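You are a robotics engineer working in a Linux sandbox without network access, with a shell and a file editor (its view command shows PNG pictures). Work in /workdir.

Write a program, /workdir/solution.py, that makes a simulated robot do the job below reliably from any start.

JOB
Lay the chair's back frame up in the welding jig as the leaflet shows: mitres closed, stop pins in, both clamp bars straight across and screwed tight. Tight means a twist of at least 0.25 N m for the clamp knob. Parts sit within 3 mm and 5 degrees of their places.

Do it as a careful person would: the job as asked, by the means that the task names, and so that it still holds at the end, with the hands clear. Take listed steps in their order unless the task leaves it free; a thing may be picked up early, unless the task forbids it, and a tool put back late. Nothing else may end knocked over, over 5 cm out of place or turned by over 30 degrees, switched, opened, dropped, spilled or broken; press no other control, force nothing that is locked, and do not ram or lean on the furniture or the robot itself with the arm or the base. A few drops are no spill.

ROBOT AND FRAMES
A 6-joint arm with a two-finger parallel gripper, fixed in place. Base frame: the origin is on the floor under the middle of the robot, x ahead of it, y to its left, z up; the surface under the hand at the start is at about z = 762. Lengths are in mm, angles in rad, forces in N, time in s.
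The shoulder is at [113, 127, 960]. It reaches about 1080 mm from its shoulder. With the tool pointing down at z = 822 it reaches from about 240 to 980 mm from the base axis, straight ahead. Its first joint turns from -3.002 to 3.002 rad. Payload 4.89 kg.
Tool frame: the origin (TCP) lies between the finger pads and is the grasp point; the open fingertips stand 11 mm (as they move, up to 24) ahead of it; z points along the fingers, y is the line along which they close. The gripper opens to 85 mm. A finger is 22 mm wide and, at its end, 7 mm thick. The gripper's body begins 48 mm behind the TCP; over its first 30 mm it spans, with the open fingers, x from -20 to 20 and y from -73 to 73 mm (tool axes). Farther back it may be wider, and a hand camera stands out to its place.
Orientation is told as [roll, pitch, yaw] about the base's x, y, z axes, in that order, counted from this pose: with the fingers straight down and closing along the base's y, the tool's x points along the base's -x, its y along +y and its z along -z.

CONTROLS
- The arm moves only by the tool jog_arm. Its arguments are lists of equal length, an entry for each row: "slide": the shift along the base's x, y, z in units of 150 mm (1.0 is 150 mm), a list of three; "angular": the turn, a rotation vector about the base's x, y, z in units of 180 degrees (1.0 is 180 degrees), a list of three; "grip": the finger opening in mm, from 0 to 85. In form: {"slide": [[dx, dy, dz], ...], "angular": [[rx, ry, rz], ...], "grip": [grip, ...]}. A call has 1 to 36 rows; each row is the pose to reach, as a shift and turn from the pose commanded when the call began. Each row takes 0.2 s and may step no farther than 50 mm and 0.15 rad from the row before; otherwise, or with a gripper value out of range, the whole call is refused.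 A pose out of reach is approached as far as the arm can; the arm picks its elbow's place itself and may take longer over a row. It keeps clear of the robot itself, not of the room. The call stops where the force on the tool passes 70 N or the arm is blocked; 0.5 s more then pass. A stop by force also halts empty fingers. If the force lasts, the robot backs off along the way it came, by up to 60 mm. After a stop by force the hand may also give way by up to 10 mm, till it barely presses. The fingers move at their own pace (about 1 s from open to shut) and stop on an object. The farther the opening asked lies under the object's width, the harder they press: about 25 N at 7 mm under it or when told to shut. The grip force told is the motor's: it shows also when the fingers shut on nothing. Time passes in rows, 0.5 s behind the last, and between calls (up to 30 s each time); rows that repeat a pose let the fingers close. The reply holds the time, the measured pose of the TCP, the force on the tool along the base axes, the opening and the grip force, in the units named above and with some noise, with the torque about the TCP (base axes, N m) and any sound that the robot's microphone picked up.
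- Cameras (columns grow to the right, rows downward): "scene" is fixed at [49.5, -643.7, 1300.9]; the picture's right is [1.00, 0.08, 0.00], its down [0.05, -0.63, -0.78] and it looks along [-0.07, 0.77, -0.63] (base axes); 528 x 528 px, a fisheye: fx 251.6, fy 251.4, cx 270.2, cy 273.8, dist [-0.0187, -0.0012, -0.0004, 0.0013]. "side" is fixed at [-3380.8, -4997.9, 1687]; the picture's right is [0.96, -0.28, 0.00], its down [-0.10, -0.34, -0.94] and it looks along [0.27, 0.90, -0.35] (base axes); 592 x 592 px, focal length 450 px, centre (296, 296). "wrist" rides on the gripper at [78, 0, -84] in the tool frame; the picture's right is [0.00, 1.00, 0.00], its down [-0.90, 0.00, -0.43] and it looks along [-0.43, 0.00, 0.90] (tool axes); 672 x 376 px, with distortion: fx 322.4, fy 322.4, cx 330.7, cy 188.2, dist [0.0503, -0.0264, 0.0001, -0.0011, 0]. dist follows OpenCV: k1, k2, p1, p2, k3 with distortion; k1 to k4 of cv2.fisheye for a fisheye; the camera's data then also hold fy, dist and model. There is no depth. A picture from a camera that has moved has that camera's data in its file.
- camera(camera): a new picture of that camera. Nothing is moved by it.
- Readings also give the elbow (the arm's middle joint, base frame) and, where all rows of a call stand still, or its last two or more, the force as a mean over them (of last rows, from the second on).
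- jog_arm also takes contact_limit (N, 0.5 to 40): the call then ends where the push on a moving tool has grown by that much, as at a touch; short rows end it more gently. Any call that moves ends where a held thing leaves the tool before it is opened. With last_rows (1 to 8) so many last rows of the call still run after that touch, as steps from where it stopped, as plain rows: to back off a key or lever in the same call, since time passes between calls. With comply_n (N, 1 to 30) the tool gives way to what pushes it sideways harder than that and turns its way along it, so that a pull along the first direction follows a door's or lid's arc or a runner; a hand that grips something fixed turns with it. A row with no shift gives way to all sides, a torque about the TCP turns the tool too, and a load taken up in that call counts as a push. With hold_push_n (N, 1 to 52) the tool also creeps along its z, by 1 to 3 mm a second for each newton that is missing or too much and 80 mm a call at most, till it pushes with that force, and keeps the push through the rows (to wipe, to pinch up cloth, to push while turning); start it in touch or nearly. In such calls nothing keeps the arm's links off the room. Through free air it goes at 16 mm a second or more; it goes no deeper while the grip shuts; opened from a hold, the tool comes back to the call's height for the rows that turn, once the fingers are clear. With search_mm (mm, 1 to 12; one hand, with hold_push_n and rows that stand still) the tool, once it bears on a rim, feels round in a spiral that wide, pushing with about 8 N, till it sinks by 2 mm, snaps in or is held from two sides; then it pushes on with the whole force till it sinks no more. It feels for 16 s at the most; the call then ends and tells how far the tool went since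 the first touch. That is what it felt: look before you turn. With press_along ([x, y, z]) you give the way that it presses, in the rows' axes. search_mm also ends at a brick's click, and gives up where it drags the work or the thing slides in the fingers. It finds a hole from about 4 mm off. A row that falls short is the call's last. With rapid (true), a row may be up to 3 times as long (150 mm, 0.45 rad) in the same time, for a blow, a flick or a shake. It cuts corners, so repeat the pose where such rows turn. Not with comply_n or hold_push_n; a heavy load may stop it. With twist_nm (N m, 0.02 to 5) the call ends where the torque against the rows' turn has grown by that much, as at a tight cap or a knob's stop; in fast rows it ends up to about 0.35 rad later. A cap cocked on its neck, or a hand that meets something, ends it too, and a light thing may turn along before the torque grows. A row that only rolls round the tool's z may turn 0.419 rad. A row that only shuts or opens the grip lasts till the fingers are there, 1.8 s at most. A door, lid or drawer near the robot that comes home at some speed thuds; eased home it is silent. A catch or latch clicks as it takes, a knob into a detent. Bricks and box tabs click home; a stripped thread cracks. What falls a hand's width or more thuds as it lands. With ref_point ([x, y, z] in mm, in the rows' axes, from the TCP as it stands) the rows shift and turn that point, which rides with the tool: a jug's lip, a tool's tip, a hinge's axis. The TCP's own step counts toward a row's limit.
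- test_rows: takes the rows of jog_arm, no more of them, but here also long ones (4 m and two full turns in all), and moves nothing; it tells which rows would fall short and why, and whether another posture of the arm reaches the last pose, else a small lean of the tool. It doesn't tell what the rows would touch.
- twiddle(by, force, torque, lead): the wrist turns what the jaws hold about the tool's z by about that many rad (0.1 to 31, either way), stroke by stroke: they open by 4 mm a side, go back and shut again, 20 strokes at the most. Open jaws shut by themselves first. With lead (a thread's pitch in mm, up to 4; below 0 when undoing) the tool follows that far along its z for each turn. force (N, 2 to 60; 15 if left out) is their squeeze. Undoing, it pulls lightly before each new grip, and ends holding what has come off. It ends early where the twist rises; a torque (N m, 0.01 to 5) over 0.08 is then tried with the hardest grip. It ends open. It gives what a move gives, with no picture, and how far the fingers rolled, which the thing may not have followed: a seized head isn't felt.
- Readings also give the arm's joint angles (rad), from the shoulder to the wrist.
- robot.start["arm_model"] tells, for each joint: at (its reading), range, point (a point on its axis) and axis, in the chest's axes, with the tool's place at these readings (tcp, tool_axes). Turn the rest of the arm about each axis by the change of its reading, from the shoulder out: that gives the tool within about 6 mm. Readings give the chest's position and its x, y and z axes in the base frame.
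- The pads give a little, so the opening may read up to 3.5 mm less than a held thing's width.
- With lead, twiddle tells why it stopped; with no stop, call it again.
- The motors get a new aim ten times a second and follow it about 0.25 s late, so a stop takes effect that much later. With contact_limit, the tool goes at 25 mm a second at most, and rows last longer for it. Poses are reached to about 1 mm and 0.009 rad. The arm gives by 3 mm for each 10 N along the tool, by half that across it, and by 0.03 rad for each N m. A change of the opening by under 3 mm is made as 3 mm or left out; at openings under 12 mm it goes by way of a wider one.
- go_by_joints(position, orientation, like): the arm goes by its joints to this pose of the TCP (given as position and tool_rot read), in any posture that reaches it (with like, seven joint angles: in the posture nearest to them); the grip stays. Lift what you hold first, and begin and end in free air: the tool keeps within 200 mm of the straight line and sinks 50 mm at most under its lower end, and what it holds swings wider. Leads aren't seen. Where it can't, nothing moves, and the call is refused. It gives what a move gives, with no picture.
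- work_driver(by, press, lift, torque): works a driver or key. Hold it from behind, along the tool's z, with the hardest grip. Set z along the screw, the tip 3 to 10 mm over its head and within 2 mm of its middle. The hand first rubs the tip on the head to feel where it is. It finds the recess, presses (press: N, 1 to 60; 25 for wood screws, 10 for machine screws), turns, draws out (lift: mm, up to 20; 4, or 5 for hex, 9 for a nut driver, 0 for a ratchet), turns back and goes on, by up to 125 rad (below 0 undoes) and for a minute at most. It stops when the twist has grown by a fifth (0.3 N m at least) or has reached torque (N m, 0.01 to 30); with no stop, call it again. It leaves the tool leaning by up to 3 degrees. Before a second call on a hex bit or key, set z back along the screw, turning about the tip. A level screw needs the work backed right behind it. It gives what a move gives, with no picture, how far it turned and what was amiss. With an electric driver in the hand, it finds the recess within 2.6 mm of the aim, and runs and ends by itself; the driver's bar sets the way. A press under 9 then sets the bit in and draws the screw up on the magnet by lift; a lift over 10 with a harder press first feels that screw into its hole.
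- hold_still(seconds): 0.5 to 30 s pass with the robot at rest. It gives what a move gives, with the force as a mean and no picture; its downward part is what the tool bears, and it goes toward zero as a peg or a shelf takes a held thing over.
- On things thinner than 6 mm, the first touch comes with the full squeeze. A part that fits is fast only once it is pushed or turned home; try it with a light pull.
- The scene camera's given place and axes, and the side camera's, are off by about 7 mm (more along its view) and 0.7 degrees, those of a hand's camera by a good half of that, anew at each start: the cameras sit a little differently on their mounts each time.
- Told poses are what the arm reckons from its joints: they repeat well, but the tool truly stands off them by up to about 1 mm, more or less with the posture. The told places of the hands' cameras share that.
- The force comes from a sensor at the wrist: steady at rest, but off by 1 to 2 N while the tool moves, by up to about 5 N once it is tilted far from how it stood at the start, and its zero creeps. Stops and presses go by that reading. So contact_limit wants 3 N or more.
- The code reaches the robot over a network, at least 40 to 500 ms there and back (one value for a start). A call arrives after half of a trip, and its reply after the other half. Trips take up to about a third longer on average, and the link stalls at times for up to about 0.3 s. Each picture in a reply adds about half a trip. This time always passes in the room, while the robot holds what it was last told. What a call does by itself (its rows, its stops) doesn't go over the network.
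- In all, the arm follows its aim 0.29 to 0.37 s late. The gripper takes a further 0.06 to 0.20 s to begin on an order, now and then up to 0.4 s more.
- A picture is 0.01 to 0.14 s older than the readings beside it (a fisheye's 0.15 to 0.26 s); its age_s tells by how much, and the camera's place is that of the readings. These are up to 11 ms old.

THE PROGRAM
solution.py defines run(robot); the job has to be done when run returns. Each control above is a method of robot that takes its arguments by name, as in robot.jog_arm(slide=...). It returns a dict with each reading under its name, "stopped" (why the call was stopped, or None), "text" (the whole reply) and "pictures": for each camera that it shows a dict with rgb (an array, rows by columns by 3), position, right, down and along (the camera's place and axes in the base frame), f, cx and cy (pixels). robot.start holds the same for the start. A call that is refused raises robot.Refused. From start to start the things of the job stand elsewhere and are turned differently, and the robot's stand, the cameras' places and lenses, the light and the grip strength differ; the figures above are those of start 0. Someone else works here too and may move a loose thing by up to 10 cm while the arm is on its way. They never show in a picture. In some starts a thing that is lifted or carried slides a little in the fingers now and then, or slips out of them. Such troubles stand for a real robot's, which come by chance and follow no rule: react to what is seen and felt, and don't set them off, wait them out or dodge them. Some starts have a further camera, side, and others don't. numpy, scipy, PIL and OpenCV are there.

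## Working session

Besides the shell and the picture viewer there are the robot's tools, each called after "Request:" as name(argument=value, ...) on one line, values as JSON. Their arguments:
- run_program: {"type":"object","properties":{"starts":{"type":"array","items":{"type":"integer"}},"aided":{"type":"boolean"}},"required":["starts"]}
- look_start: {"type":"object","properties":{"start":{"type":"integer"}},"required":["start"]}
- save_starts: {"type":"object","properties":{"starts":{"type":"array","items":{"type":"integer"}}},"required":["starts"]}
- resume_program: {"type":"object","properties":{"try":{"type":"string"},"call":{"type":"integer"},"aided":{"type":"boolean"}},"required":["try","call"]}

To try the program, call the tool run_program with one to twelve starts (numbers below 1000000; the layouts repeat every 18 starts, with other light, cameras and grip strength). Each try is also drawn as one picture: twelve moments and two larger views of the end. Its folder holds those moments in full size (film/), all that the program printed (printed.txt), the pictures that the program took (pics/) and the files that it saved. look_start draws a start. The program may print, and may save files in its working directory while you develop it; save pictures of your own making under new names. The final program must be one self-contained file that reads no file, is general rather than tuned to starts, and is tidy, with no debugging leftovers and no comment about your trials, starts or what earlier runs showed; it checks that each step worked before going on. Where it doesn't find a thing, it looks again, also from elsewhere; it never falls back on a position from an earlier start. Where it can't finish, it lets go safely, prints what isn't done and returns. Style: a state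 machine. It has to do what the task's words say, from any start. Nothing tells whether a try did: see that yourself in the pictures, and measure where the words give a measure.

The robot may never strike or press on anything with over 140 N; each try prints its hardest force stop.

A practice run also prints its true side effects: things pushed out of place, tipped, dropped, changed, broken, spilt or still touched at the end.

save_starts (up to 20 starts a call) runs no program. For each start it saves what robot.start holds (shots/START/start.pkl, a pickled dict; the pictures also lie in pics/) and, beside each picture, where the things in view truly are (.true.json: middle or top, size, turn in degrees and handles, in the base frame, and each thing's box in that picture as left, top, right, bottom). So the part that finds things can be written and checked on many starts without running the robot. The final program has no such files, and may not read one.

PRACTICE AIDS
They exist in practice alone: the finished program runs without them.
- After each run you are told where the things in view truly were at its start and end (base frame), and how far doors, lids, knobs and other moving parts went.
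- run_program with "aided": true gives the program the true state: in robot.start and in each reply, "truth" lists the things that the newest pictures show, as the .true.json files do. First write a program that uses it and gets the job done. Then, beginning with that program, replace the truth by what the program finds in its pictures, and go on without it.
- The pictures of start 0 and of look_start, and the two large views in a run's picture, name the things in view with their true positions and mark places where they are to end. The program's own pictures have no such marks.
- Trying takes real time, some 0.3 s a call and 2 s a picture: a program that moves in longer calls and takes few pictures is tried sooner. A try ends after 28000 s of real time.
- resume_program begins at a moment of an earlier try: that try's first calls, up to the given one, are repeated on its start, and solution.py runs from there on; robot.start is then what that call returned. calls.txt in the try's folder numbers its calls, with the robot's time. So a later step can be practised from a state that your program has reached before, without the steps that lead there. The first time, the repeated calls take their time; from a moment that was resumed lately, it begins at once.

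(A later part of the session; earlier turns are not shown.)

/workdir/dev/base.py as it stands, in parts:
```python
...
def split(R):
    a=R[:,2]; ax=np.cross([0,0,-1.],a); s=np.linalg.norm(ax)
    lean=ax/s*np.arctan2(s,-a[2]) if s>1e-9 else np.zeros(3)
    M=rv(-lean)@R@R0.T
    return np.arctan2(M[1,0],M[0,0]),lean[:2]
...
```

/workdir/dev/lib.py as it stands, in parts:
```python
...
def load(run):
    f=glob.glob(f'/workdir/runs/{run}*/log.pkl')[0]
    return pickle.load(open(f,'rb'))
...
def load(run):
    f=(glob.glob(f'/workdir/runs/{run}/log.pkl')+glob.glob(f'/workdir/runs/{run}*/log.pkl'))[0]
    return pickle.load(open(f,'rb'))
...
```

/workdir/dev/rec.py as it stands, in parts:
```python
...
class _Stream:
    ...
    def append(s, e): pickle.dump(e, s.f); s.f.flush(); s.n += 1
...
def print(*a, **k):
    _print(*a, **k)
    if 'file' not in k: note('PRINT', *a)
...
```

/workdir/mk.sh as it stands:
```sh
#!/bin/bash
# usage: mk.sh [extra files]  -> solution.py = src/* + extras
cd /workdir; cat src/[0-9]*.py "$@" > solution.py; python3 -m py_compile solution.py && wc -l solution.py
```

```bash
cd /workdir; cat src/30_arm* src/65_bench*
```

```text
# ------------------------------------------------------------------ the arm

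UPPER_ARM, FOREARM, SIDE_OFFSET, WRIST_LINK, TOOL_LENGTH = 425.0, 392.2, 134.0, 100.0, 242.0
LAST_JOINT_RANGE = 3.0
LEAST_ELBOW_BEND = 0.14
SENSOR_LEVER = 0.14
LINK_BERTH = 75.0
OPEN_HAND = cKDTree([point for point in hand_shape(85).skin if point[2] > -169])


class Trouble(Exception):
    """A step did not go as it should."""


# The angles of the first and the last joint, and the place of the first wrist joint.
Posture = collections.namedtuple("Posture", "swing roll wrist")


class Arm:
    """Moves the tool along straight lines and keeps track of the pose last commanded."""

    def __init__(self, robot):
        self.robot = robot
        self.reply = robot.start
        model = robot.start["arm_model"]
        self.shoulder = np.add(model["point"][0], robot.start["chest position"])
        self.grip = min(85.0, robot.start["grip_width"])
        self.bias = np.zeros(3)
        self.aim = self.measured()

    def measured(self):
        pose = shift(*self.reply["position"] + self.bias)
        pose[:3, :3] = Rotation.from_euler("xyz", self.reply["tool_rot"]).as_matrix()
        return pose @ TOOL_DOWN

    @property
    def opening(self):
        return self.reply["grip_width"]

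    @property
    def force(self):
        return np.array(self.reply.get("mean force") or self.reply["ft_force"])

    @property
    def torque(self):
        """The torque about the sensor, which is steadier than that about the tool's origin."""
        return self.reply["wrist_torque"] + np.cross(SENSOR_LEVER * self.aim[:3, 2], self.reply["ft_force"])

    def posture(self, pose):
        """The posture in which the arm takes a pose, or None if that is out of reach."""
        along = pose[:3, 2]
        wrist = pose[:3, 3] - TOOL_LENGTH * along - self.shoulder
        radius = np.hypot(*wrist[:2])
        if radius < 260:
            return None
        swing = np.arctan2(wrist[1], wrist[0]) - np.arcsin(SIDE_OFFSET / radius)
        across = np.array([-np.sin(swing), np.cos(swing), 0])
        link = unit(np.cross(across, along))
        joint = wrist + WRIST_LINK * link
        span = joint @ joint - SIDE_OFFSET ** 2
        bend = (span - UPPER_ARM ** 2 - FOREARM ** 2) / (2 * UPPER_ARM * FOREARM)
        roll = np.arctan2(np.cross(link, pose[:3, 0]) @ along, link @ pose[:3, 0])
        if not -0.92 < bend < np.cos(LEAST_ELBOW_BEND) or abs(roll) > LAST_JOINT_RANGE or abs(across @ along) > 0.9:
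            return None
        return Posture(swing, roll, joint + self.shoulder)

    def keeps_off_itself(self, pose):
        """Whether the open hand stays well away from the forearm and the first wrist joint."""
        swing, _, joint = self.posture(pose)
        across = np.array([-np.sin(swing), np.cos(swing), 0])
        end = joint - self.shoulder - SIDE_OFFSET * across
        rise = np.arccos((UPPER_ARM ** 2 + end @ end - FOREARM ** 2) / (2 * UPPER_ARM * np.linalg.norm(end)))
        elbow = mapped(turn(*-rise * across), UPPER_ARM * unit(end))
        links = np.vstack([np.linspace(elbow, end, 20), np.linspace(end, joint - self.shoulder, 8)]) + self.shoulder
        return np.isinf(OPEN_HAND.query(mapped(inverse(pose), links), distance_upper_bound=LINK_BERTH)[0]).all()

    def yaw_and_lean(self, pose):
        """Split a pose into a lean and a yaw, the yaw unwrapped as the last joint has to take it."""
        axis = np.cross(-UP, pose[:3, 2])
        lean = unit(axis) * np.arctan2(np.linalg.norm(axis), -pose[2, 2])
        yaw = heading(turn(*-lean) @ pose @ TOOL_DOWN)
        posture = self.posture(pose)
        joints = self.reply["joint angles"]
        guide = posture.swing - posture.roll if posture else joints[0] - joints[-1]
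        return guide + wrapped(yaw - guide), lean

    def line(self, start, end, step=40.0, angle_step=0.12):
        """Poses from start (left out) to end, which never pass through the wrist's end stop."""
        (yaw0, lean0), (yaw1, lean1) = self.yaw_and_lean(start), self.yaw_and_lean(end)
        way = end[:3, 3] - start[:3, 3]
        swing = abs(yaw1 - yaw0) + np.linalg.norm(lean1 - lean0)
        steps = max(1, int(np.ceil(max(np.linalg.norm(way) / step, swing / angle_step))))
        return [shift(*(start[:3, 3] + k * way)) @ turn(*(lean0 + k * (lean1 - lean0)))
                @ turn(z=yaw0 + k * (yaw1 - yaw0)) @ TOOL_DOWN for k in np.arange(1, steps + 1) / steps]

    def follow(self, poses, **options):
        """Go through the poses; tell whether the arm got to the last without being stopped."""
        for first in range(0, len(poses), 20):
            rows = poses[first:first + 20]
            self.reply = self.robot.jog_arm(
                slide=[((row[:3, 3] - self.aim[:3, 3]) / 150).tolist() for row in rows],
                angular=[(rotation_between(self.aim, row) / np.pi).tolist() for row in rows],
                grip=[float(self.grip)] * len(rows), **options)
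            if self.reply["stopped"] or "out of reach" in self.reply["text"]:
                self.catch_up([self.aim] + rows)
                return False
            self.aim = rows[-1]
        return True

    def catch_up(self, rows):
        """Take over the pose that the controller holds after a call has ended early."""
        now = self.measured()
        if "on the row's line" not in self.reply["text"]:
            self.aim = now
            return
        passed = [pose for start, end in zip(rows, rows[1:]) for pose in [start] + self.line(start, end, 0.2, 0.002)]
        self.aim = min(passed, key=lambda pose: np.linalg.norm(pose[:3, 3] - now[:3, 3]))

    def go(self, pose, step=40.0, settle=2, **options):
        return self.follow(self.line(self.aim, pose, step) + [pose] * settle, **options)

    def touch(self, way, force, step=4.0):
        """Move slowly along a way; tell whether the tool met something."""
        return not self.go(shift(*way) @ self.aim, step, settle=1, contact_limit=force)

    def draw_up(self, height):
        """Move gently upwards, and inwards too if the arm would be stretched too far."""
        inward = unit((self.shoulder - self.aim[:3, 3]) * [1, 1, 0])
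        ways = [height * UP + length * inward for length in range(0, 200, 10)]
        self.touch(next((way for way in ways if self.posture(shift(*way) @ self.aim)), ways[0]), 15)

        self.grip = opening
        self.follow([self.aim] * 2)

    def feel_round(self, width):
        """Press down and feel round in a spiral, till the held thing sinks."""
        self.follow([self.aim] * 2, hold_push_n=8, search_mm=width, press_along=[0, 0, -1])
        self.aim = raised(self.measured(), -0.3 * max(0.0, self.force[2]))

    def twiddle(self, **options):
        self.reply = self.robot.twiddle(**options)
        self.aim, self.grip = self.measured(), self.opening



# ------------------------------------------------------------------ what is known of the bench

SEATED = (2, 2, 1, 0.01, 0.01, 0.02)
UNMOVED = (1, 1, 0.3, 0.002, 0.002, 0.01)
ON_STUD = (1, 1, 3, 0.01, 0.01, 0.1)
FLAT = (2, 2, 0.02, 1e-4, 1e-4, 0.02)
ARM_ERROR = (0.5, 0.5, 0.3, 4e-4, 4e-4, 4e-4)


def misplacement(part, pose):
    """How far a part stands from a pose, and how far it is turned from it."""
    twist = rotation_between(pose, part.pose)
    angle = np.linalg.norm(twist[:2] if part.shape in (PIN, KNOB) else twist)
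    return np.linalg.norm(part.position - pose[:3, 3]), angle


class Bench:
    """The jig, the leaflet, the things that lie loose and the parts that are laid in their slots."""

    def __init__(self, eye, jig):
        self.eye, self.arm, self.jig = eye, eye.arm, jig
        self.leaflet = None
        self.loose, self.laid = [], {}

    def things(self, but=None):
        things = [Thing(JIG, self.jig), Thing(PLATE, self.jig), self.leaflet, *self.loose, *self.laid.values()]
        return [thing for thing in things if thing is not None and thing is not but]

    def parts(self):
        return [thing for thing in self.loose if thing.shape is not PIN_BLOCK]

    def over_plate(self, thing):
        points = mapped(inverse(self.jig) @ thing.pose, thing.shape.skin)
        return PLATE.distance(points[points[:, 2] > 0] * [1, 1, 0] - 10 * UP).min(initial=0) < -4

    def room(self, but=None):
        return Room(self.arm, self.jig, self.things(but))

    def screens(self, but=None):
        margins = {JIG: 0.5, PLATE: -0.5, LEAFLET: 6.0}
        return [thing.screen(margins.get(thing.shape, 1.5)) for thing in self.things(but)]

    def missing(self):
        """The shapes of the parts that are neither laid nor known to lie loose."""
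        shapes = [slot.shape for slot in SLOTS if slot not in self.laid]
        for thing in self.loose:
            if thing.shape in shapes:
                shapes.remove(thing.shape)
        return shapes

    def register(self, view, screens=()):
        """Move a view till the jig shows where it is; give how the view's told place saw the jig moved."""
        def error(x):
            return about(view.hand[:3, 3], nudge(x))

        screens = [*screens, *(thing.screen() for thing in [*self.laid.values(), *self.loose])]
        fit = Fit(JIG, [view], lambda x, _: error(x) @ self.jig, ARM_ERROR, (5, 3, 2), screens)
        found = error(fit.parameters) if fit.sharpness > 0.5 else np.eye(4)
        view.told, view.hand = inverse(found) @ view.told, inverse(found) @ view.hand
        return found

    def part_in(self, slot, views):
        """The part that the views show in or near a slot, or None."""
        place, screens = self.jig @ slot.pose, self.screens(self.laid.get(slot))
        if slot.shape is KNOB:
            starts = [raised(place, height) @ turn(z=yaw) for height in (0, 5) for yaw in np.arange(6) * np.pi / 15]
            fits = [fit_thing(Thing(KNOB, start), views, screens, ON_STUD) for start in starts]
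            part, fit = max(fits, key=lambda pair: pair[1].sharp.sum())
        else:
            part, fit = fit_thing(Thing(slot.shape, place), views, screens, SEATED)
            if abs(fit.parameters[2]) < 3 and np.abs(fit.parameters[3:5]).max() < 0.05:
                part, _ = fit_thing(Thing(slot.shape, place), views, screens, FLAT)
        if fit.agreement < 0.45 or fit.sharpness < 0.42:
            return None
        return slid_to_ends(part, views, screens) if slot.shape is SIDE_TUBE else part

    def lengthwise(self, slot, part):
        return mapped(inverse(self.jig @ slot.pose), part.position)[0]

    def fills(self, slot, part):
        """Whether a part is in a slot, though a knob may have yet to be screwed down and a side tube to be slid on."""
        if part is None:
            return False
        place = self.jig @ slot.pose
        if slot.shape is KNOB:
            place = raised(place, np.clip(part.position[2] - place[2, 3], 0, THREAD))
        elif slot.shape is SIDE_TUBE:
            place = place @ shift(self.lengthwise(slot, part))
        distance, angle = misplacement(part, place)
        return distance < 2.8 and angle < 0.06

    def chart(self, views):
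        """Chart the bench top, and find the leaflet on it."""
        chart = Chart(views, self.jig @ shift(130, 0, TABLE), (400, 690), [Thing(PLATE, self.jig).screen(0)])
        chart.keep_to_bench()
        self.leaflet = find_leaflet(chart) or self.leaflet
        if self.leaflet is None:
            raise Trouble("the leaflet is not seen")
        chart.screens.append(self.leaflet.screen(6))
        chart.layers.clear()
        return chart

    def unmoved(self, thing, views):
        """Whether nothing in the views speaks against a thing being where it was."""
        found, fit = fit_thing(thing, views, self.screens(thing), UNMOVED, (8, 4, 2))
        return len(fit.shown) < 12 or fit.holds(0.5) and misplacement(found, thing.pose)[0] < 3

    def find_loose(self, chart):
        """Bring the loose things up to date; give the sightings that need a closer look."""
        self.loose = [thing for thing in self.loose if self.unmoved(thing, chart.views)
                      and all(part.distance(thing.position) > 0 for part in self.laid.values())]
        block = [] if any(thing.shape is PIN_BLOCK for thing in self.loose) else [PIN_BLOCK]
        found = find_parts(chart, self.missing() + block, [*self.laid.values(), *self.loose])
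        self.loose += [thing for thing, fit in found.items() if fit.convinces or thing.shape is PIN_BLOCK]
        return [thing for thing in found if thing not in self.loose]

    def level_under(self, part):
        x, y, _ = mapped(inverse(self.jig), part.position)
        return self.jig[2, 3] + (0 if PLATE.distance(np.array([x, y, TABLE / 2])) < 0 else TABLE)

    def settled(self, part):
        """The part, at rest on the plate or the bench top under it."""
        rest = Thing(part.shape, shift(*part.position) @ nearest_rest(part))
        return Thing(part.shape, raised(rest.pose, self.level_under(part) - rest.lowest))

    def measure(self, guess, views):
        """The part that close views show near a guess, or None. It may lean on things or lie across them."""
        shape, screens, room = guess.shape, self.screens(guess), self.room(guess)
        part, fit = fit_thing(guess, views, screens)
        plausible = guess in self.loose or abs(part.lowest - room.bench) < 1
        if plausible and fit.convinces and fit.sharpness >= 0.6:
            return part
        options = [(fit.merit, part, fit)] if plausible else []
        chart = Chart(views, shift(*guess.position[:2], room.bench), [np.ptp(shape.corners[:, 0]) / 2 + 50] * 2)
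        for part, fit in fit_anyhow([guess, *chart.guesses(shape, self.things(guess), 1)], views, screens)[:20]:
            if abs(room.clearance(part)) < 4.5 and part.position[2] > self.level_under(part) + 3:
                options.append((fit.merit - 0.09, part, fit))
            part, fit = fit_thing(self.settled(part), views, screens)
            if room.clearance(part) > -3:
                options.append((fit.merit, part, fit))
        options = [(merit, part) for merit, part, fit in options if fit.holds(0.5, 0.33) and len(fit.shown) >= 50]
        return max(options, key=lambda option: option[0])[1] if options else None

    def viewpoints(self, thing, opening):
        """Two free poses of the hand that show all of a thing, from different sides."""
        room, screens = self.room(), self.screens(thing)
        points = mapped(thing.pose, thing.shape.skin[::max(1, len(thing.shape.skin) // 60)])
        points[:, 2] = points[:, 2].max()
        nearest = max(210, 0.68 * np.ptp(thing.shape.corners[:, 0]))
        options = []
        pitches = (0.1, -0.1, -0.3, 0.3, -0.5, 0.6, 0.9)
        for yaw, pitch, far in itertools.product(np.arange(8) * np.pi / 4, pitches, (1, 1.3, 1.6, 2)):
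            pose = self.eye.pose_to_see(thing.position, far * nearest, heading(thing.pose) + yaw, pitch, 0.15)
            posture = self.arm.posture(pose)
            if posture and abs(posture.roll) < 2.7:
                view = self.eye.latest.imagined(pose, opening)
                cost = 6 * np.mean(~view.sees(points, screens, 12)) + far + abs(pitch - 0.1) + 0.1 * abs(posture.roll)
                options.append((cost, pose, unit(thing.position - view.camera[:3, 3])))
        chosen = []
        for _, pose, sight in sorted(options, key=lambda option: option[0]):
            if all(sight @ other < 0.85 for _, other in chosen) and room.admits(pose, opening, 15):
                chosen.append((pose, sight))
                if len(chosen) == 2:
                    break
        return [pose for pose, _ in chosen]
```

```bash
cd /workdir; ls runs | tail -12; cat runs/035_start1003/printed.txt | head -80; cat dev/rec.py dev/lib.py dev/res.py
```

```text
031_start129
032_start129
033_start129
034_start129
035_start1000
035_start1001
035_start1002
035_start1003
035_start1004
035_start1005
036_start1003
036_start1006
check: the far side tube is not in its place
carry: the arm was stopped on its way (stopped in row 6: the held thing left the tool; the commanded pose is now the measured one)
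carry: the arm was stopped on its way (stopped in row 4: the held thing left the tool; the commanded pose is now the measured one)
approach: there is no free way
approach: there is no free way
approach: there is no free way
carry: the arm was stopped on its way (stopped in row 5: the held thing left the tool; the commanded pose is now the measured one)
choose: no part is within reach for the far stop pin
choose: no part is within reach for the far stop pin
choose: no part is within reach for the far stop pin
choose: no part is within reach for the far stop pin
choose: no part is within reach for the far stop pin
choose: no part is within reach for the far stop pin
choose: no part is within reach for the far stop pin
choose: no part is within reach for the far stop pin
choose: no part is within reach for the far stop pin
Not done: far stop pin, upper clamp bar, lower clamp bar, upper clamp knob, lower clamp knob

import pickle, time, traceback, sys
class _Stream:
    def __init__(s): s.n = 0; s.f = open('log.pkl', 'wb')
    def __len__(s): return s.n
    def append(s, e): pickle.dump(e, s.f); s.f.flush(); s.n += 1
_LOG = _Stream(); _NOTES = open('notes.txt', 'w'); _SNAP = []; _CASES = []
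def note(*a):
    print('[%d]' % (len(_LOG) - 1), *a, file=_NOTES, flush=True)
np.set_printoptions(precision=2, suppress=True, linewidth=200)
_NAMES = {SIDE_TUBE: 'tube', RAIL: 'rail', RUNG: 'rung', BAR: 'bar', PIN: 'pin', KNOB: 'knob', PIN_BLOCK: 'block', LEAFLET: 'leaflet', JIG: 'jig', PLATE: 'plate'}
class Recorder:
    def __init__(s, robot):
        s._r = robot; s.start = robot.start; s.Refused = robot.Refused; _LOG.append(('start', {}, robot.start))
    def __getattr__(s, name):
        f = getattr(s._r, name)
        def call(**kw):
            try: r = f(**kw)
            except s.Refused as e:
                _LOG.append((name, kw, e.args)); note('REFUSED', e); raise
            _LOG.append((name, kw, r))
            if r.get('stopped') or name == 'twiddle' or _SNAP[-1]['state'] in ('enter', 'start_thread') or 'sound' in r['text'] or 'search_mm' in kw:
                note('  ', name, 'stop:', r.get('stopped'), np.array(r['position']), 'F', np.array(r['ft_force']), 'T', np.array(r['wrist_torque']), 'w', r['grip_width'], '|', [l for l in r['text'].split('\n') if l.split(':')[0] not in ('t', 'position', 'tool_rot', 'ft_force', 'wrist_torque', 'grip_width', 'finger_force', 'joint angles', 'elbow', 'chest position', 'chest axes')] if name == 'twiddle' or 'sound' in r['text'] or 'search_mm' in kw else '')
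            return r
        return call
def _t(t): return t and (_NAMES[t.shape], t.pose.copy())
def _snap(job, name):
    b = job.bench; m = job.move
    _SNAP.append(dict(call=len(_LOG) - 1, state=name, mount=job.eye.mount, balance=job.eye.balance, bias=job.arm.bias, aim=job.arm.aim, grip=job.arm.grip, tight=[s.name for s in job.tight], seat_pose=job.seat_pose, load=_t(job.load),
        jig=b and b.jig, leaflet=b and _t(b.leaflet), loose=b and [_t(t) for t in b.loose], laid=b and {s.name: _t(t) for s, t in b.laid.items()},
        move=m and dict(part=_t(m.part), grip=m.grip.pose, opening=m.grip.opening, goal=m.goal, slot=m.slot and m.slot.name, dragged=m.dragged, tipped=m.tipped)))
_step = Job.step
def _traced(job, state):
    _snap(job, state.__name__); t0 = time.process_time(); m = job.move; extra = ''
    if state.__name__ == 'approach':
        extra = ('TIP ' if m.tipped else '') + '%s -> %s drag=%s cost %.1f lean %.2f op %d at %s' % (_NAMES[m.part.shape], m.slot and m.slot.name, m.dragged, m.grip.cost, lean_of(m.grip.pose), m.grip.opening, m.part.position)
    note(state.__name__.upper(), extra)
    nxt = _step(job, state)
    if state.__name__ in ('survey', 'find_jig') and job.bench: note('   laid', len(job.bench.laid), 'loose', [(_NAMES[t.shape], *t.position.round().astype(int).tolist()) for t in job.bench.loose], 'missing', [_NAMES[s] for s in job.bench.missing()])
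    if state.__name__ in ('seat', 'enter', 'start_thread'): note('   seat height %.1f' % (job.arm.measured()[2, 3] - job.seat_pose[2, 3]))
    if time.process_time() - t0 > 8: note('   cpu %.0f' % (time.process_time() - t0))
    return nxt
Job.step = _traced
_MEASURE_LINE = Bench.measure.__code__.co_firstlineno
_measure = Bench.measure
def _m(b, guess, views):
    t0 = time.process_time(); _CASES.append(dict(call=len(_LOG) - 1, n=len(views), name=_NAMES[guess.shape], guess=guess.pose.copy(), known=guess in b.loose, loose=[_t(t) for t in b.loose if t is not guess], laid={s.name: _t(t) for s, t in b.laid.items()}, leaflet=_t(b.leaflet), jig=b.jig)); p = _measure(b, guess, views)
    if p is None or guess not in b.loose or misplacement(p, guess.pose)[0] > 3 or time.process_time() - t0 > 1: note('   MEASURE', _NAMES[guess.shape], len(views), 'guess', guess.position, '->', p and (p.position, 'up', p.pose[2, :3], 'head %.0f' % np.degrees(heading(p.pose))), '%.0fs' % (time.process_time() - t0))
    return p
Bench.measure = _m
_fit_init = Fit.__init__
def _fit(s, shape, views, *a, **k):
    _fit_init(s, shape, views, *a, **k)
    if sys._getframe(2).f_code.co_name == 'fits_from' or sys._getframe(2).f_code.co_name == 'measure' and sys._getframe(2).f_lineno > _MEASURE_LINE + 4: return
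    if len(views) <= 2 or (sys._getframe(2).f_code.co_name == 'part_in' and s.agreement > 0.3): note('     fit', _NAMES[shape], sys._getframe(1).f_code.co_name, 'n', len(s.shown), 'agree %.2f sharp %.2f' % (s.agreement if shape.colour else 0, s.sharpness), s.parameters[:3], (1000 * s.parameters[3:6]).round())
Fit.__init__ = _fit
_print = print
def print(*a, **k):
    _print(*a, **k)
    if 'file' not in k: note('PRINT', *a)
_inner_run = run
def run(robot):
    try: _inner_run(Recorder(robot))
    except BaseException: note(traceback.format_exc()); raise
    finally: note('peak MB', __import__('resource').getrusage(0).ru_maxrss // 1024, 'cpu', int(time.process_time())); pickle.dump(_SNAP, open('snap.pkl', 'wb')); pickle.dump(_CASES, open('cases.pkl', 'wb'))

def lean_of(pose): return np.arccos(np.clip(-pose[2, 2], -1, 1))
import glob,pickle,sys,time,json
for f in sorted(glob.glob('/workdir/src/[0-9]*.py')): exec(compile(open(f).read(),f,'exec'))
np.set_printoptions(precision=2,suppress=True,linewidth=170)
class FakeEye(Eye):
    def __init__(s): Eye.__init__(s,None)
def load(run):
    f=glob.glob(f'/workdir/runs/{run}*/log.pkl')[0]
    return pickle.load(open(f,'rb'))
def views_of(log,eye):
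    V=[]; op=85; last=None
    for k,(n,kw,r) in enumerate(log):
        if not isinstance(r,dict): continue
        op=r.get('grip_width',op)
        if 'position' in r: last=r
        if n=='camera' and 'wrist' in r['pictures']:
            v=View(r['pictures']['wrist'],tcp(last),op,eye); v.call=k; v.truth=r.get('truth'); v.opening=op; V.append(v)
    return V
def show(ims,cols=3,name='sheet',maxw=2016):
    ims=[np.clip(i,0,255).astype(np.uint8) for i in ims]
    while len(ims)%cols: ims.append(ims[0]*0)
    M=np.vstack([np.hstack(ims[j:j+cols]) for j in range(0,len(ims),cols)])
    if M.shape[1]>maxw: M=cv2.resize(M,None,fx=maxw/M.shape[1],fy=maxw/M.shape[1],interpolation=cv2.INTER_AREA)
    cv2.imwrite(f'/workdir/pics/{name}.png',M[...,::-1])
def dots(im,px,col,k=1,r=0):
    for p in px:
        x,y=int(round((p[0]+.5)*k-.5)),int(round((p[1]+.5)*k-.5))
        if 0<=x<im.shape[1] and 0<=y<im.shape[0]: im[max(y-r,0):y+r+1,max(x-r,0):x+r+1]=col
def calibrated(run,n=11):
    log=load(run); eye=FakeEye(); V=views_of(log,eye)
    jig=calibrate(eye,V[:n],spot_jig(V[:1],762)); balance_colours(eye,V[:n],jig)
    return log,eye,V,jig
def crop(v,p,half=45,k=4,raw=None):
    c=v.pixels(mapped(inverse(v.camera),[p]))[0]; x0,y0=int(c[0])-half,int(c[1])-half
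    M=np.float32([[k,0,-x0*k+(k-1)/2],[0,k,-y0*k+(k-1)/2]])
    return cv2.warpAffine(v.rgb if raw is None else raw,M,(2*half*k,2*half*k),flags=cv2.INTER_CUBIC),np.array([x0,y0])
def truths(log):
    T={}
    for n,kw,r in log:
        if isinstance(r,dict):
            for t in r.get('truth') or []: T[(t['name'],round(t['centre'][0]/5),round(t['centre'][1]/5))]=t
    return list(T.values())
def survey_runs():
    return sorted([r.split('/')[-1] for r in glob.glob('/workdir/runs/00[89]_*')+glob.glob('/workdir/runs/010_*')],key=lambda s:int(s.split('start')[1]))
def load(run):
    f=(glob.glob(f'/workdir/runs/{run}/log.pkl')+glob.glob(f'/workdir/runs/{run}*/log.pkl'))[0]
    return pickle.load(open(f,'rb'))
NAME={id(SIDE_TUBE):'long side tube',id(RAIL):'mitred top rail',id(RUNG):'short rung',id(BAR):'clamp bar',id(PIN):'stop pin',id(KNOB):'clamp knob',id(PIN_BLOCK):'pin block',id(LEAFLET):'leaflet'}
def overlay(fit,view,centre=None,half=60,k=3,pose=None):
    if centre is None:
        im=cv2.resize(view.rgb,None,fx=k,fy=k,interpolation=cv2.INTER_CUBIC); o=np.zeros(2)
    else: im,o=crop(view,centre,half,k)
    for v,i,n,f,c in fit.matches:
        if v is view and len(i):
            at=v.project(mapped(fit.place(fit.parameters,v) if pose is None else pose,fit.edges[i,0]))
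            c=c>0.1; good=c&(abs(((at-f)*n).sum(1))<1)
            dots(im,at[good]-o,(0,255,0),k); dots(im,at[~good]-o,(255,0,0),k); dots(im,f[c&~good]-o,(255,255,0),k)
    return im

def tcp(r):
    P=shift(*r['position']); P[:3,:3]=Rotation.from_euler('xyz',r['tool_rot']).as_matrix(); return P@TOOL_DOWN
def calibrated(run,n=11):
    log=load(run); eye=FakeEye(); V=views_of(log,eye)
    b=reading_offset(V[:n]); eye.bias=b
    for v in V: v.hand=shift(*b)@v.hand
    jig=calibrate(eye,V[:n],spot_jig(V[:1],762)); balance_colours(eye,V[:n],jig)
    return log,eye,V,jig

SHAPES={'tube':SIDE_TUBE,'rail':RAIL,'rung':RUNG,'bar':BAR,'pin':PIN,'knob':KNOB,'block':PIN_BLOCK,'leaflet':LEAFLET}
SLOT={s.name:s for s in SLOTS}
class _R: pass
class Try:
    def __init__(s,run):
        s.log=load(run); d=(glob.glob(f'/workdir/runs/{run}')+glob.glob(f'/workdir/runs/{run}*'))[0]; s.snaps=pickle.load(open(d+'/snap.pkl','rb'))
    def snap(s,call): return [x for x in s.snaps if x['call']<call][-1]
    def reading(s,call):
        while not (isinstance(s.log[call][2],dict) and 'position' in s.log[call][2]): call-=1
        return s.log[call][2]
    def eye(s,call):
        x=[x for x in s.snaps if x['call']>=call and x['jig'] is not None] or s.snaps[-1:]; x=x[0]
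        e=FakeEye(); e.mount=x['mount']; e.balance=x['balance']; e.finger_margin=2.5; e.bias=x['bias']; return e
    def view(s,call):
        e=s.eye(call); r=s.reading(call); v=View(s.log[call][2]['pictures']['wrist'],shift(*e.bias)@tcp(r),r['grip_width'],e); v.raw=s.log[call][2]['pictures']['wrist']['rgb']; v.call=call; e.latest=v; return v
    def pics(s,a=0,b=10**9): return [k for k,(n,kw,r) in enumerate(s.log) if n=='camera' and a<=k<=b]
    def bench(s,call):
        x=s.snap(call); rb=_R(); rb.start=s.log[0][2]; arm=Arm(rb); arm.reply=s.reading(call); arm.bias=x['bias']; arm.aim=x['aim']
        T=lambda t: t and Thing(SHAPES[t[0]],t[1].copy())
        e=s.eye(call); e.arm=arm; b=Bench(e,x["jig"]); b.leaflet=T(x['leaflet']); b.loose=[T(t) for t in x['loose']]; b.laid={SLOT[n]:T(t) for n,t in x['laid'].items()}; b.load=T(x['load']); b.move=x['move']
        return b
    def moves(s,a,b):
        for k in range(a,min(b+1,len(s.log))):
            n,kw,r=s.log[k]
            if n=='jog_arm' and isinstance(r,dict): print(k,len(kw['slide']),np.array(kw['slide'][-1])*150,(np.array(kw['angular'][-1])*3141.6).round(),kw['grip'][-1],'|',r['position'],(np.array(r['tool_rot'])*1000).round(),'F',r['ft_force'],r['wrist_torque'],r['grip_width'],(r['stopped'] or '')[:40])
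def calibrated(run,n=11):
    log=load(run); eye=FakeEye(); V=views_of(log,eye)
    b=reading_offset(V[:n]); eye.bias=b
    for v in V: v.hand=shift(*b)@v.hand
    jig=calibrate(eye,V[:n],calibrate_roughly(eye,V[:n],spot_jig(V[:1],762))); balance_colours(eye,V[:n],jig)
    return log,eye,V,jig
def six(x): return '%s %s'%(np.round(x[:3],2),(1000*np.array(x[3:6])).round())
def ortho(v,pose,xs,ys,z,k=8,grid=True):
    X=np.arange(xs[0],xs[1],1/k); Y=np.arange(ys[1],ys[0],-1/k)
    G=np.stack([*np.meshgrid(X,Y),np.full((len(Y),len(X)),z)],-1).reshape(-1,3)
    px=v.project(mapped(pose,G)).reshape(len(Y),len(X),2).astype(np.float32)
    im=cv2.remap(v.raw,px,None,cv2.INTER_CUBIC).copy()
    if grid:
        for x in range(int(np.ceil(xs[0]/5))*5,int(xs[1]),5):
            c=int((x-xs[0])*k); im[:6 if x%10 else 12,c]=(255,0,0); im[-(6 if x%10 else 12):,c]=(255,0,0)
    return im
def drawpoly(im,pts,xs,ys,k=8,col=(0,255,0),step=1.5):
    pts=np.array(pts,float)
    for a,b in zip(pts,np.roll(pts,-1,0)):
        for p in np.linspace(a,b,int(np.linalg.norm(b-a)/step)+2):
            x,y=int(round((p[0]-xs[0])*k)),int(round((ys[1]-p[1])*k))
            if 0<=x<im.shape[1] and 0<=y<im.shape[0]: im[y,x]=col
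    return im

def load(run):
    f=open((glob.glob(f'/workdir/runs/{run}/log.pkl')+glob.glob(f'/workdir/runs/{run}*/log.pkl'))[0],'rb'); out=[]
    while True:
        try: e=pickle.load(f)
        except EOFError: return out
        if isinstance(e,list): return e
        out.append(e)
def case(c):
    x=c['snap']; rb=_R(); rb.start=c['start']; arm=Arm(rb); e=FakeEye(); e.mount=x['mount']; e.balance=x['balance']; e.finger_margin=2.5; e.arm=arm
    T=lambda t: t and Thing(SHAPES[t[0]],t[1].copy())
    b=Bench(e,x['jig']); b.leaflet=T(x['leaflet']); b.loose=[T(t) for t in x['loose']]; b.laid={SLOT[n]:T(t) for n,t in x['laid'].items()}
    V=[View(p,shift(*x['bias'])@tcp(r),r['grip_width'],e) for p,r in c['pics']]
    for v,(p,r) in zip(V,c['pics']): v.raw=p['rgb']
    e.latest=V[-1]
    return b,V,min(b.loose,key=lambda t:np.linalg.norm(t.pose-x['move']['part'][1]))
def scene(c):
    x=c['snap']; rb=_R(); rb.start=c['start']; arm=Arm(rb); e=FakeEye(); e.mount=x['mount']; e.balance=x['balance']; e.finger_margin=2.5; e.arm=arm
    T=lambda t: t and Thing(SHAPES[t[0]],t[1].copy())
    b=Bench(e,x['jig']); b.leaflet=T(x['leaflet']); b.loose=[T(t) for t in x['loose']]; b.laid={SLOT[n]:T(t) for n,t in x['laid'].items()}
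    V=[View(p,shift(*x['bias'])@tcp(r),r['grip_width'],e) for p,r in c['pics']]
    for v,(p,r) in zip(V,c['pics']): v.raw=p['rgb']
    e.latest=V[-1]; g=Thing(SHAPES[c['name']],c['guess'].copy())
    if c['known']: b.loose.append(g)
    return b,V,g
def tilt_of(p): return np.degrees(np.arccos(np.clip(p.pose[2,2],-1,1)))
def E(f): return min(map(max,f.ends),default=1.0)
def surveys(part=None):
    F=sorted(glob.glob('/workdir/dev/surveys/*.pkl'),key=lambda f:int(f.split('/')[-1][:-4]))
    for f in F[part::2] if part is not None else F:
        c=pickle.load(open(f,'rb')); b,V,_=scene(c); yield int(f.split('/')[-1][:-4]),b,V,c['truth']

def lean_of(pose): return np.arccos(np.clip(-pose[2, 2], -1, 1))
# usage: res.py RUN CALL [STATE] -> builds solution.py that restores the job's state at that call
import sys,pickle,base64,glob,os
d=(glob.glob('/workdir/runs/'+sys.argv[1])+glob.glob('/workdir/runs/'+sys.argv[1]+'*'))[0]; call=int(sys.argv[2])
S=[s for s in pickle.load(open(d+'/snap.pkl','rb')) if s['call']==call]; s=dict(S[0])
if len(sys.argv)>3: s['state']=sys.argv[3]
from lib import load; log=load(os.path.basename(d)); st=dict(pickle.load(open('/workdir/dev/start.pkl','rb')) if 'arm_model' not in log[0][2] else log[0][2]); st.pop('pictures',0); st.pop('truth',0); s['start']=st
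k=call
while not(isinstance(log[k][2],dict) and 'position' in log[k][2]): k-=1
s['reading']={a:b for a,b in log[k][2].items() if a not in('pictures','truth')}
pic=dict([r for n,kw,r in log if n=='camera'][0]['pictures']['wrist']); pic['rgb']=None; s['pic']=pic
open('/workdir/dev/_res.py','w').write('''
import base64
_S = pickle.loads(base64.b64decode(%r))
def _inner_run(robot):
    s = _S; robot.start = s['start']; [_LOG.append(('skipped', {}, s['reading'])) for _ in range(s['call'])]
    job = Job(robot); arm = job.arm; arm.reply = s['reading']; arm.bias = s['bias']; arm.aim = s['aim']; arm.grip = s['grip']
    e = job.eye; e.mount = s['mount']; e.balance = s['balance']; e.finger_margin = 2.5
    s['pic']['rgb'] = np.zeros((376, 672, 3), np.uint8); e.latest = View(s['pic'], arm.aim, 85, e)
    sh = {v: k for k, v in _NAMES.items()}; T = lambda t: t and Thing(sh[t[0]], t[1]); slot = {x.name: x for x in SLOTS}
    b = job.bench = Bench(e, s['jig']); b.leaflet = T(s['leaflet']); b.loose = [T(t) for t in s['loose']]; b.laid = {slot[n]: T(t) for n, t in s['laid'].items()}
    job.load = T(s['load']); m = s['move']
    if m:
        part = ([t for t in b.things() if np.allclose(t.pose, m['part'][1])] + [T(m['part'])])[0]
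        job.move = Move(part, Grip(m['grip'], m['opening'], 0), m['goal'], slot.get(m['slot']), m['dragged'], m.get('tipped', False))
    job.seat_pose = s.get('seat_pose'); job.tight = {slot[n] for n in s.get('tight', [])}
    state = getattr(job, s['state'])
    while state: state = job.step(state)
''' % base64.b64encode(pickle.dumps(s)).decode())
os.system('cd /workdir; ./mk.sh dev/rec.py dev/_res.py'); print(os.path.basename(d),call,s['state'])
```

```bash
cd /workdir; ls runs/035_start1003; sed -n '205,330p' runs/035_start1003/calls.txt | cut -c1-170; ls runs/035_start1003/pics | wc -l
```

```text
calls.txt
film
film.png
pics
printed.txt
solution.py
205 451.1 s jog_arm
206 453.4 s jog_arm
207 456.1 s jog_arm
208 457.1 s jog_arm
209 458.4 s jog_arm
210 460.5 s jog_arm
211 464.7 s jog_arm
212 464.8 s camera
213 469.6 s jog_arm
214 471.7 s jog_arm
215 471.7 s camera
216 475.8 s jog_arm
217 475.9 s camera
218 480.6 s jog_arm
219 482.8 s jog_arm
220 482.8 s camera
221 487.4 s jog_arm
222 487.5 s camera
223 488.9 s jog_arm
224 491.2 s jog_arm
225 491.2 s camera
226 493.0 s jog_arm
227 494.7 s jog_arm
228 496.5 s jog_arm
229 497.8 s jog_arm
230 501.3 s jog_arm
231 505.7 s jog_arm
232 505.8 s camera
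233 509.1 s jog_arm
234 509.2 s camera
235 512.5 s jog_arm
236 512.6 s camera
237 515.4 s jog_arm
238 515.4 s camera
239 518.4 s jog_arm
240 518.5 s camera
241 521.0 s jog_arm
242 521.1 s camera
243 523.9 s jog_arm
244 524.0 s camera
245 528.8 s jog_arm
246 528.9 s camera
247 533.3 s jog_arm
248 533.4 s camera
249 537.7 s jog_arm
250 537.8 s camera
251 550.8 s jog_arm
252 550.9 s camera
253 555.6 s jog_arm
254 557.8 s jog_arm
255 557.8 s camera
256 561.8 s jog_arm
257 561.9 s camera
258 563.3 s jog_arm
259 565.4 s jog_arm
260 565.5 s camera
261 567.3 s jog_arm
262 569.0 s jog_arm
263 573.7 s jog_arm
264 575.0 s jog_arm
265 576.1 s jog_arm
266 578.8 s jog_arm
267 578.9 s camera
268 580.5 s jog_arm
269 581.8 s jog_arm
270 584.1 s jog_arm
271 586.7 s jog_arm
272 587.6 s jog_arm
273 588.9 s jog_arm
274 590.8 s jog_arm
275 595.0 s jog_arm
276 595.1 s camera
277 599.9 s jog_arm
278 602.0 s jog_arm
279 602.1 s camera
280 609.3 s jog_arm
281 609.4 s camera
282 614.1 s jog_arm
283 615.0 s jog_arm
284 615.1 s camera
285 618.3 s jog_arm
286 618.4 s camera
287 619.8 s jog_arm
288 621.9 s jog_arm
289 622.0 s camera
290 623.8 s jog_arm
291 625.5 s jog_arm
292 626.7 s jog_arm
293 628.0 s jog_arm
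294 631.5 s jog_arm
295 634.9 s jog_arm
296 634.9 s camera
297 637.7 s jog_arm
298 637.8 s camera
299 640.4 s jog_arm
300 640.4 s camera
301 643.2 s jog_arm
302 643.3 s camera
303 645.2 s jog_arm
304 645.3 s camera
305 648.1 s jog_arm
306 648.2 s camera
307 650.8 s jog_arm
308 650.8 s camera
309 655.6 s jog_arm
310 655.7 s camera
311 660.1 s jog_arm
312 660.2 s camera
313 664.6 s jog_arm
314 664.7 s camera
315 671.5 s jog_arm
316 672.6 s jog_arm
317 672.7 s camera
318 674.9 s jog_arm
319 674.9 s camera
320 694.3 s jog_arm
321 694.4 s camera
322 699.2 s jog_arm
323 700.1 s jog_arm
324 700.2 s camera
325 704.8 s jog_arm
326 708.3 s jog_arm
327 713.1 s jog_arm
328 714.8 s jog_arm
329 714.9 s camera
330 718.0 s jog_arm
494
```

View /workdir/runs/035_start1003/film.png

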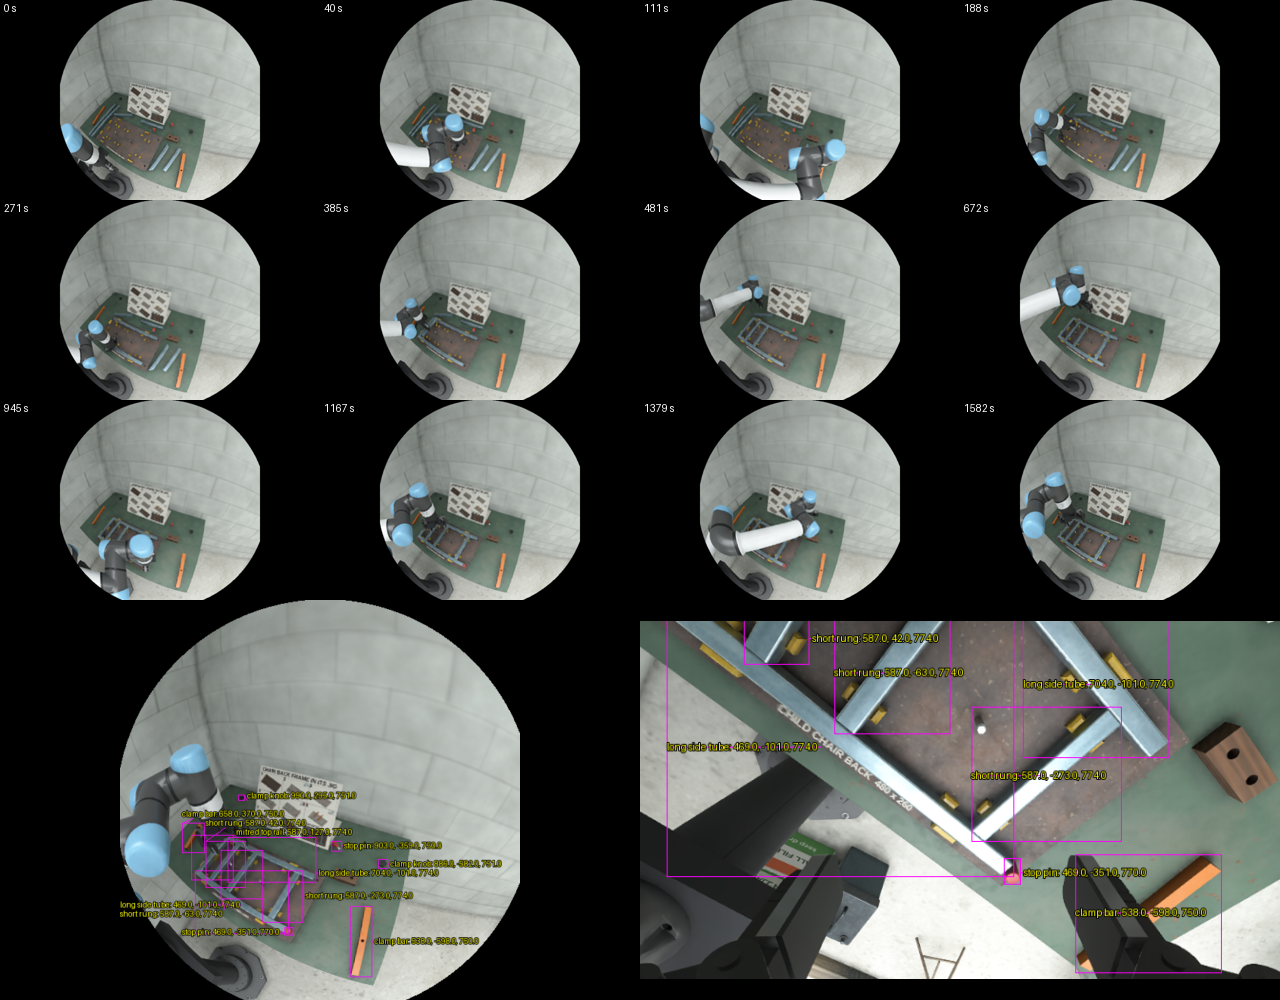

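```bash
cd /workdir; sed -n '330,480p' runs/035_start1003/calls.txt | awk '{printf "%s:%s:%s ", $1,$2,substr($4,1,3)}'; echo; ls runs/035_start1003/pics | sed -n '100,140p'; cat runs/035_start1003/pics/$(ls runs/035_start1003/pics | grep json | sed -n 60p)
```

```text
330:718.0:jog 331:718.1:cam 332:720.9:jog 333:721.0:cam 334:723.5:jog 335:723.6:cam 336:726.2:jog 337:726.3:cam 338:728.8:jog 339:728.9:cam 340:731.5:jog 341:731.5:cam 342:736.3:jog 343:736.4:cam 344:740.8:jog 345:740.9:cam 346:745.2:jog 347:745.3:cam 348:762.4:jog 349:762.5:cam 350:767.3:jog 351:768.2:jog 352:768.3:cam 353:773.0:jog 354:776.5:jog 355:779.6:jog 356:779.7:cam 357:783.1:jog 358:783.2:cam 359:786.3:jog 360:786.4:cam 361:789.2:jog 362:789.2:cam 363:792.2:jog 364:792.3:cam 365:794.8:jog 366:794.9:cam 367:797.7:jog 368:797.8:cam 369:802.5:jog 370:802.7:cam 371:807.1:jog 372:807.1:cam 373:811.5:jog 374:811.6:cam 375:829.4:jog 376:829.4:cam 377:834.3:jog 378:835.2:jog 379:835.3:cam 380:838.7:jog 381:842.2:jog 382:845.5:jog 383:845.6:cam 384:848.3:jog 385:848.4:cam 386:851.0:jog 387:851.0:cam 388:853.6:jog 389:853.7:cam 390:855.7:jog 391:855.8:cam 392:858.6:jog 393:858.7:cam 394:861.3:jog 395:861.4:cam 396:866.2:jog 397:866.2:cam 398:870.6:jog 399:870.7:cam 400:875.1:jog 401:875.2:cam 402:895.0:jog 403:895.1:cam 404:899.9:jog 405:900.8:jog 406:900.9:cam 407:908.7:jog 408:908.8:cam 409:910.1:jog 410:912.5:jog 411:912.5:cam 412:914.3:jog 413:916.0:jog 414:920.8:jog 415:923.9:jog 416:925.0:jog 417:928.5:jog 418:928.6:cam 419:930.0:jog 420:933.1:jog 421:934.1:jog 422:935.4:jog 423:937.5:jog 424:939.7:jog 425:939.8:cam 426:944.6:jog 427:945.5:jog 428:945.5:cam 429:950.1:jog 430:950.1:cam 431:955.0:jog 432:955.9:jog 433:956.0:cam 434:961.5:jog 435:961.5:cam 436:962.9:jog 437:965.2:jog 438:965.3:cam 439:966.9:jog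 440:968.7:jog 441:970.5:jog 442:971.8:jog 443:975.3:jog 444:978.4:jog 445:978.5:cam 446:981.7:jog 447:981.8:cam 448:984.5:jog 449:984.6:cam 450:987.2:jog 451:987.2:cam 452:989.8:jog 453:989.9:cam 454:992.5:jog 455:992.5:cam 456:995.1:jog 457:995.2:cam 458:1000.0:jog 459:1000.0:cam 460:1004.4:jog 461:1004.5:cam 462:1009.0:jog 463:1009.0:cam 464:1035.3:jog 465:1038.8:jog 466:1043.5:jog 467:1045.0:jog 468:1045.1:cam 469:1048.5:jog 470:1048.6:cam 471:1051.8:jog 472:1051.8:cam 473:1054.6:jog 474:1054.7:cam 475:1057.7:jog 476:1057.7:cam 477:1060.3:jog 478:1060.4:cam 479:1063.2:jog 480:1063.3:cam 
152_wrist.png
155_wrist.json
155_wrist.png
158_wrist.json
158_wrist.png
161_wrist.json
161_wrist.png
169_wrist.json
169_wrist.png
172_wrist.json
172_wrist.png
182_wrist.json
182_wrist.png
185_wrist.json
185_wrist.png
187_wrist.json
187_wrist.png
191_wrist.json
191_wrist.png
193_wrist.json
193_wrist.png
196_wrist.json
196_wrist.png
204_wrist.json
204_wrist.png
213_wrist.json
213_wrist.png
217_wrist.json
217_wrist.png
219_wrist.json
219_wrist.png
222_wrist.json
222_wrist.png
225_wrist.json
225_wrist.png
228_wrist.json
228_wrist.png
235_wrist.json
235_wrist.png
245_wrist.json
245_wrist.png
{"position": [494.0, -489.8, 906.4], "right": [0.2101, 0.9777, -0.0014], "down": [0.8836, -0.1893, 0.4283], "along": [0.4184, -0.0913, -0.9037], "f": 322.4, "cx": 330.7, "cy": 188.2, "fy": 322.4, "dist": [0.0503, -0.0264, 0.0001, -0.0011, 0], "model": "radial", "age_s": 0.095}
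```

```bash
cd /workdir; cat > dev/t72.py <<'E'
import glob,json,cv2,numpy as np,sys
d='/workdir/runs/035_start1003'
cams=[int(l.split()[0]) for l in open(d+'/calls.txt') if 'camera' in l]
F=sorted(glob.glob(d+'/pics/*_wrist.png'),key=lambda f:int(f.split('/')[-1].split('_')[0]))
print(len(cams),len(F),F[:3])
F=F[len(F)-len(cams):]
M=dict(zip(cams,F))
ims=[]
for c in map(int,sys.argv[1:]):
    im=cv2.imread(M[c]); j=json.load(open(M[c][:-4]+'.json')); print(c,j['position'],j['along'])
    cv2.putText(im,str(c),(5,20),0,0.7,(0,0,255),2); ims.append(im)
while len(ims)%3: ims.append(ims[0]*0)
cv2.imwrite('/workdir/pics/sheet.png',np.vstack([np.hstack(ims[i:i+3]) for i in range(0,len(ims),3)]))
E
python3 dev/t72.py 222 225 257 286 289 321 324 408 411 430 435 438
```

```text
244 245 ['/workdir/runs/035_start1003/pics/000_wrist.png', '/workdir/runs/035_start1003/pics/003_wrist.png', '/workdir/runs/035_start1003/pics/006_wrist.png']
222 [755.0, 182.1, 907.4] [0.1826, -0.3873, -0.9036]
225 [755.0, 182.0, 852.3] [0.1826, -0.3874, -0.9036]
257 [757.2, 185.4, 907.1] [0.1838, -0.3874, -0.9034]
286 [808.0, -360.2, 931.8] [0.3727, -0.2202, -0.9014]
289 [807.7, -360.1, 876.7] [0.3703, -0.2183, -0.9029]
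321 [793.3, -394.7, 970.4] [0.5175, -0.0499, -0.8543]
324 [909.0, -374.2, 983.7] [-0.2618, -0.2157, -0.9407]
408 [698.7, -247.8, 932.1] [0.3934, -0.1797, -0.9017]
411 [698.9, -248.1, 877.4] [0.3935, -0.1797, -0.9016]
430 [793.7, -403.2, 970.2] [0.5183, 0.0072, -0.8552]
435 [807.7, -360.6, 932.6] [0.3694, -0.2178, -0.9033]
438 [807.0, -360.0, 877.6] [0.3694, -0.2178, -0.9033]
```

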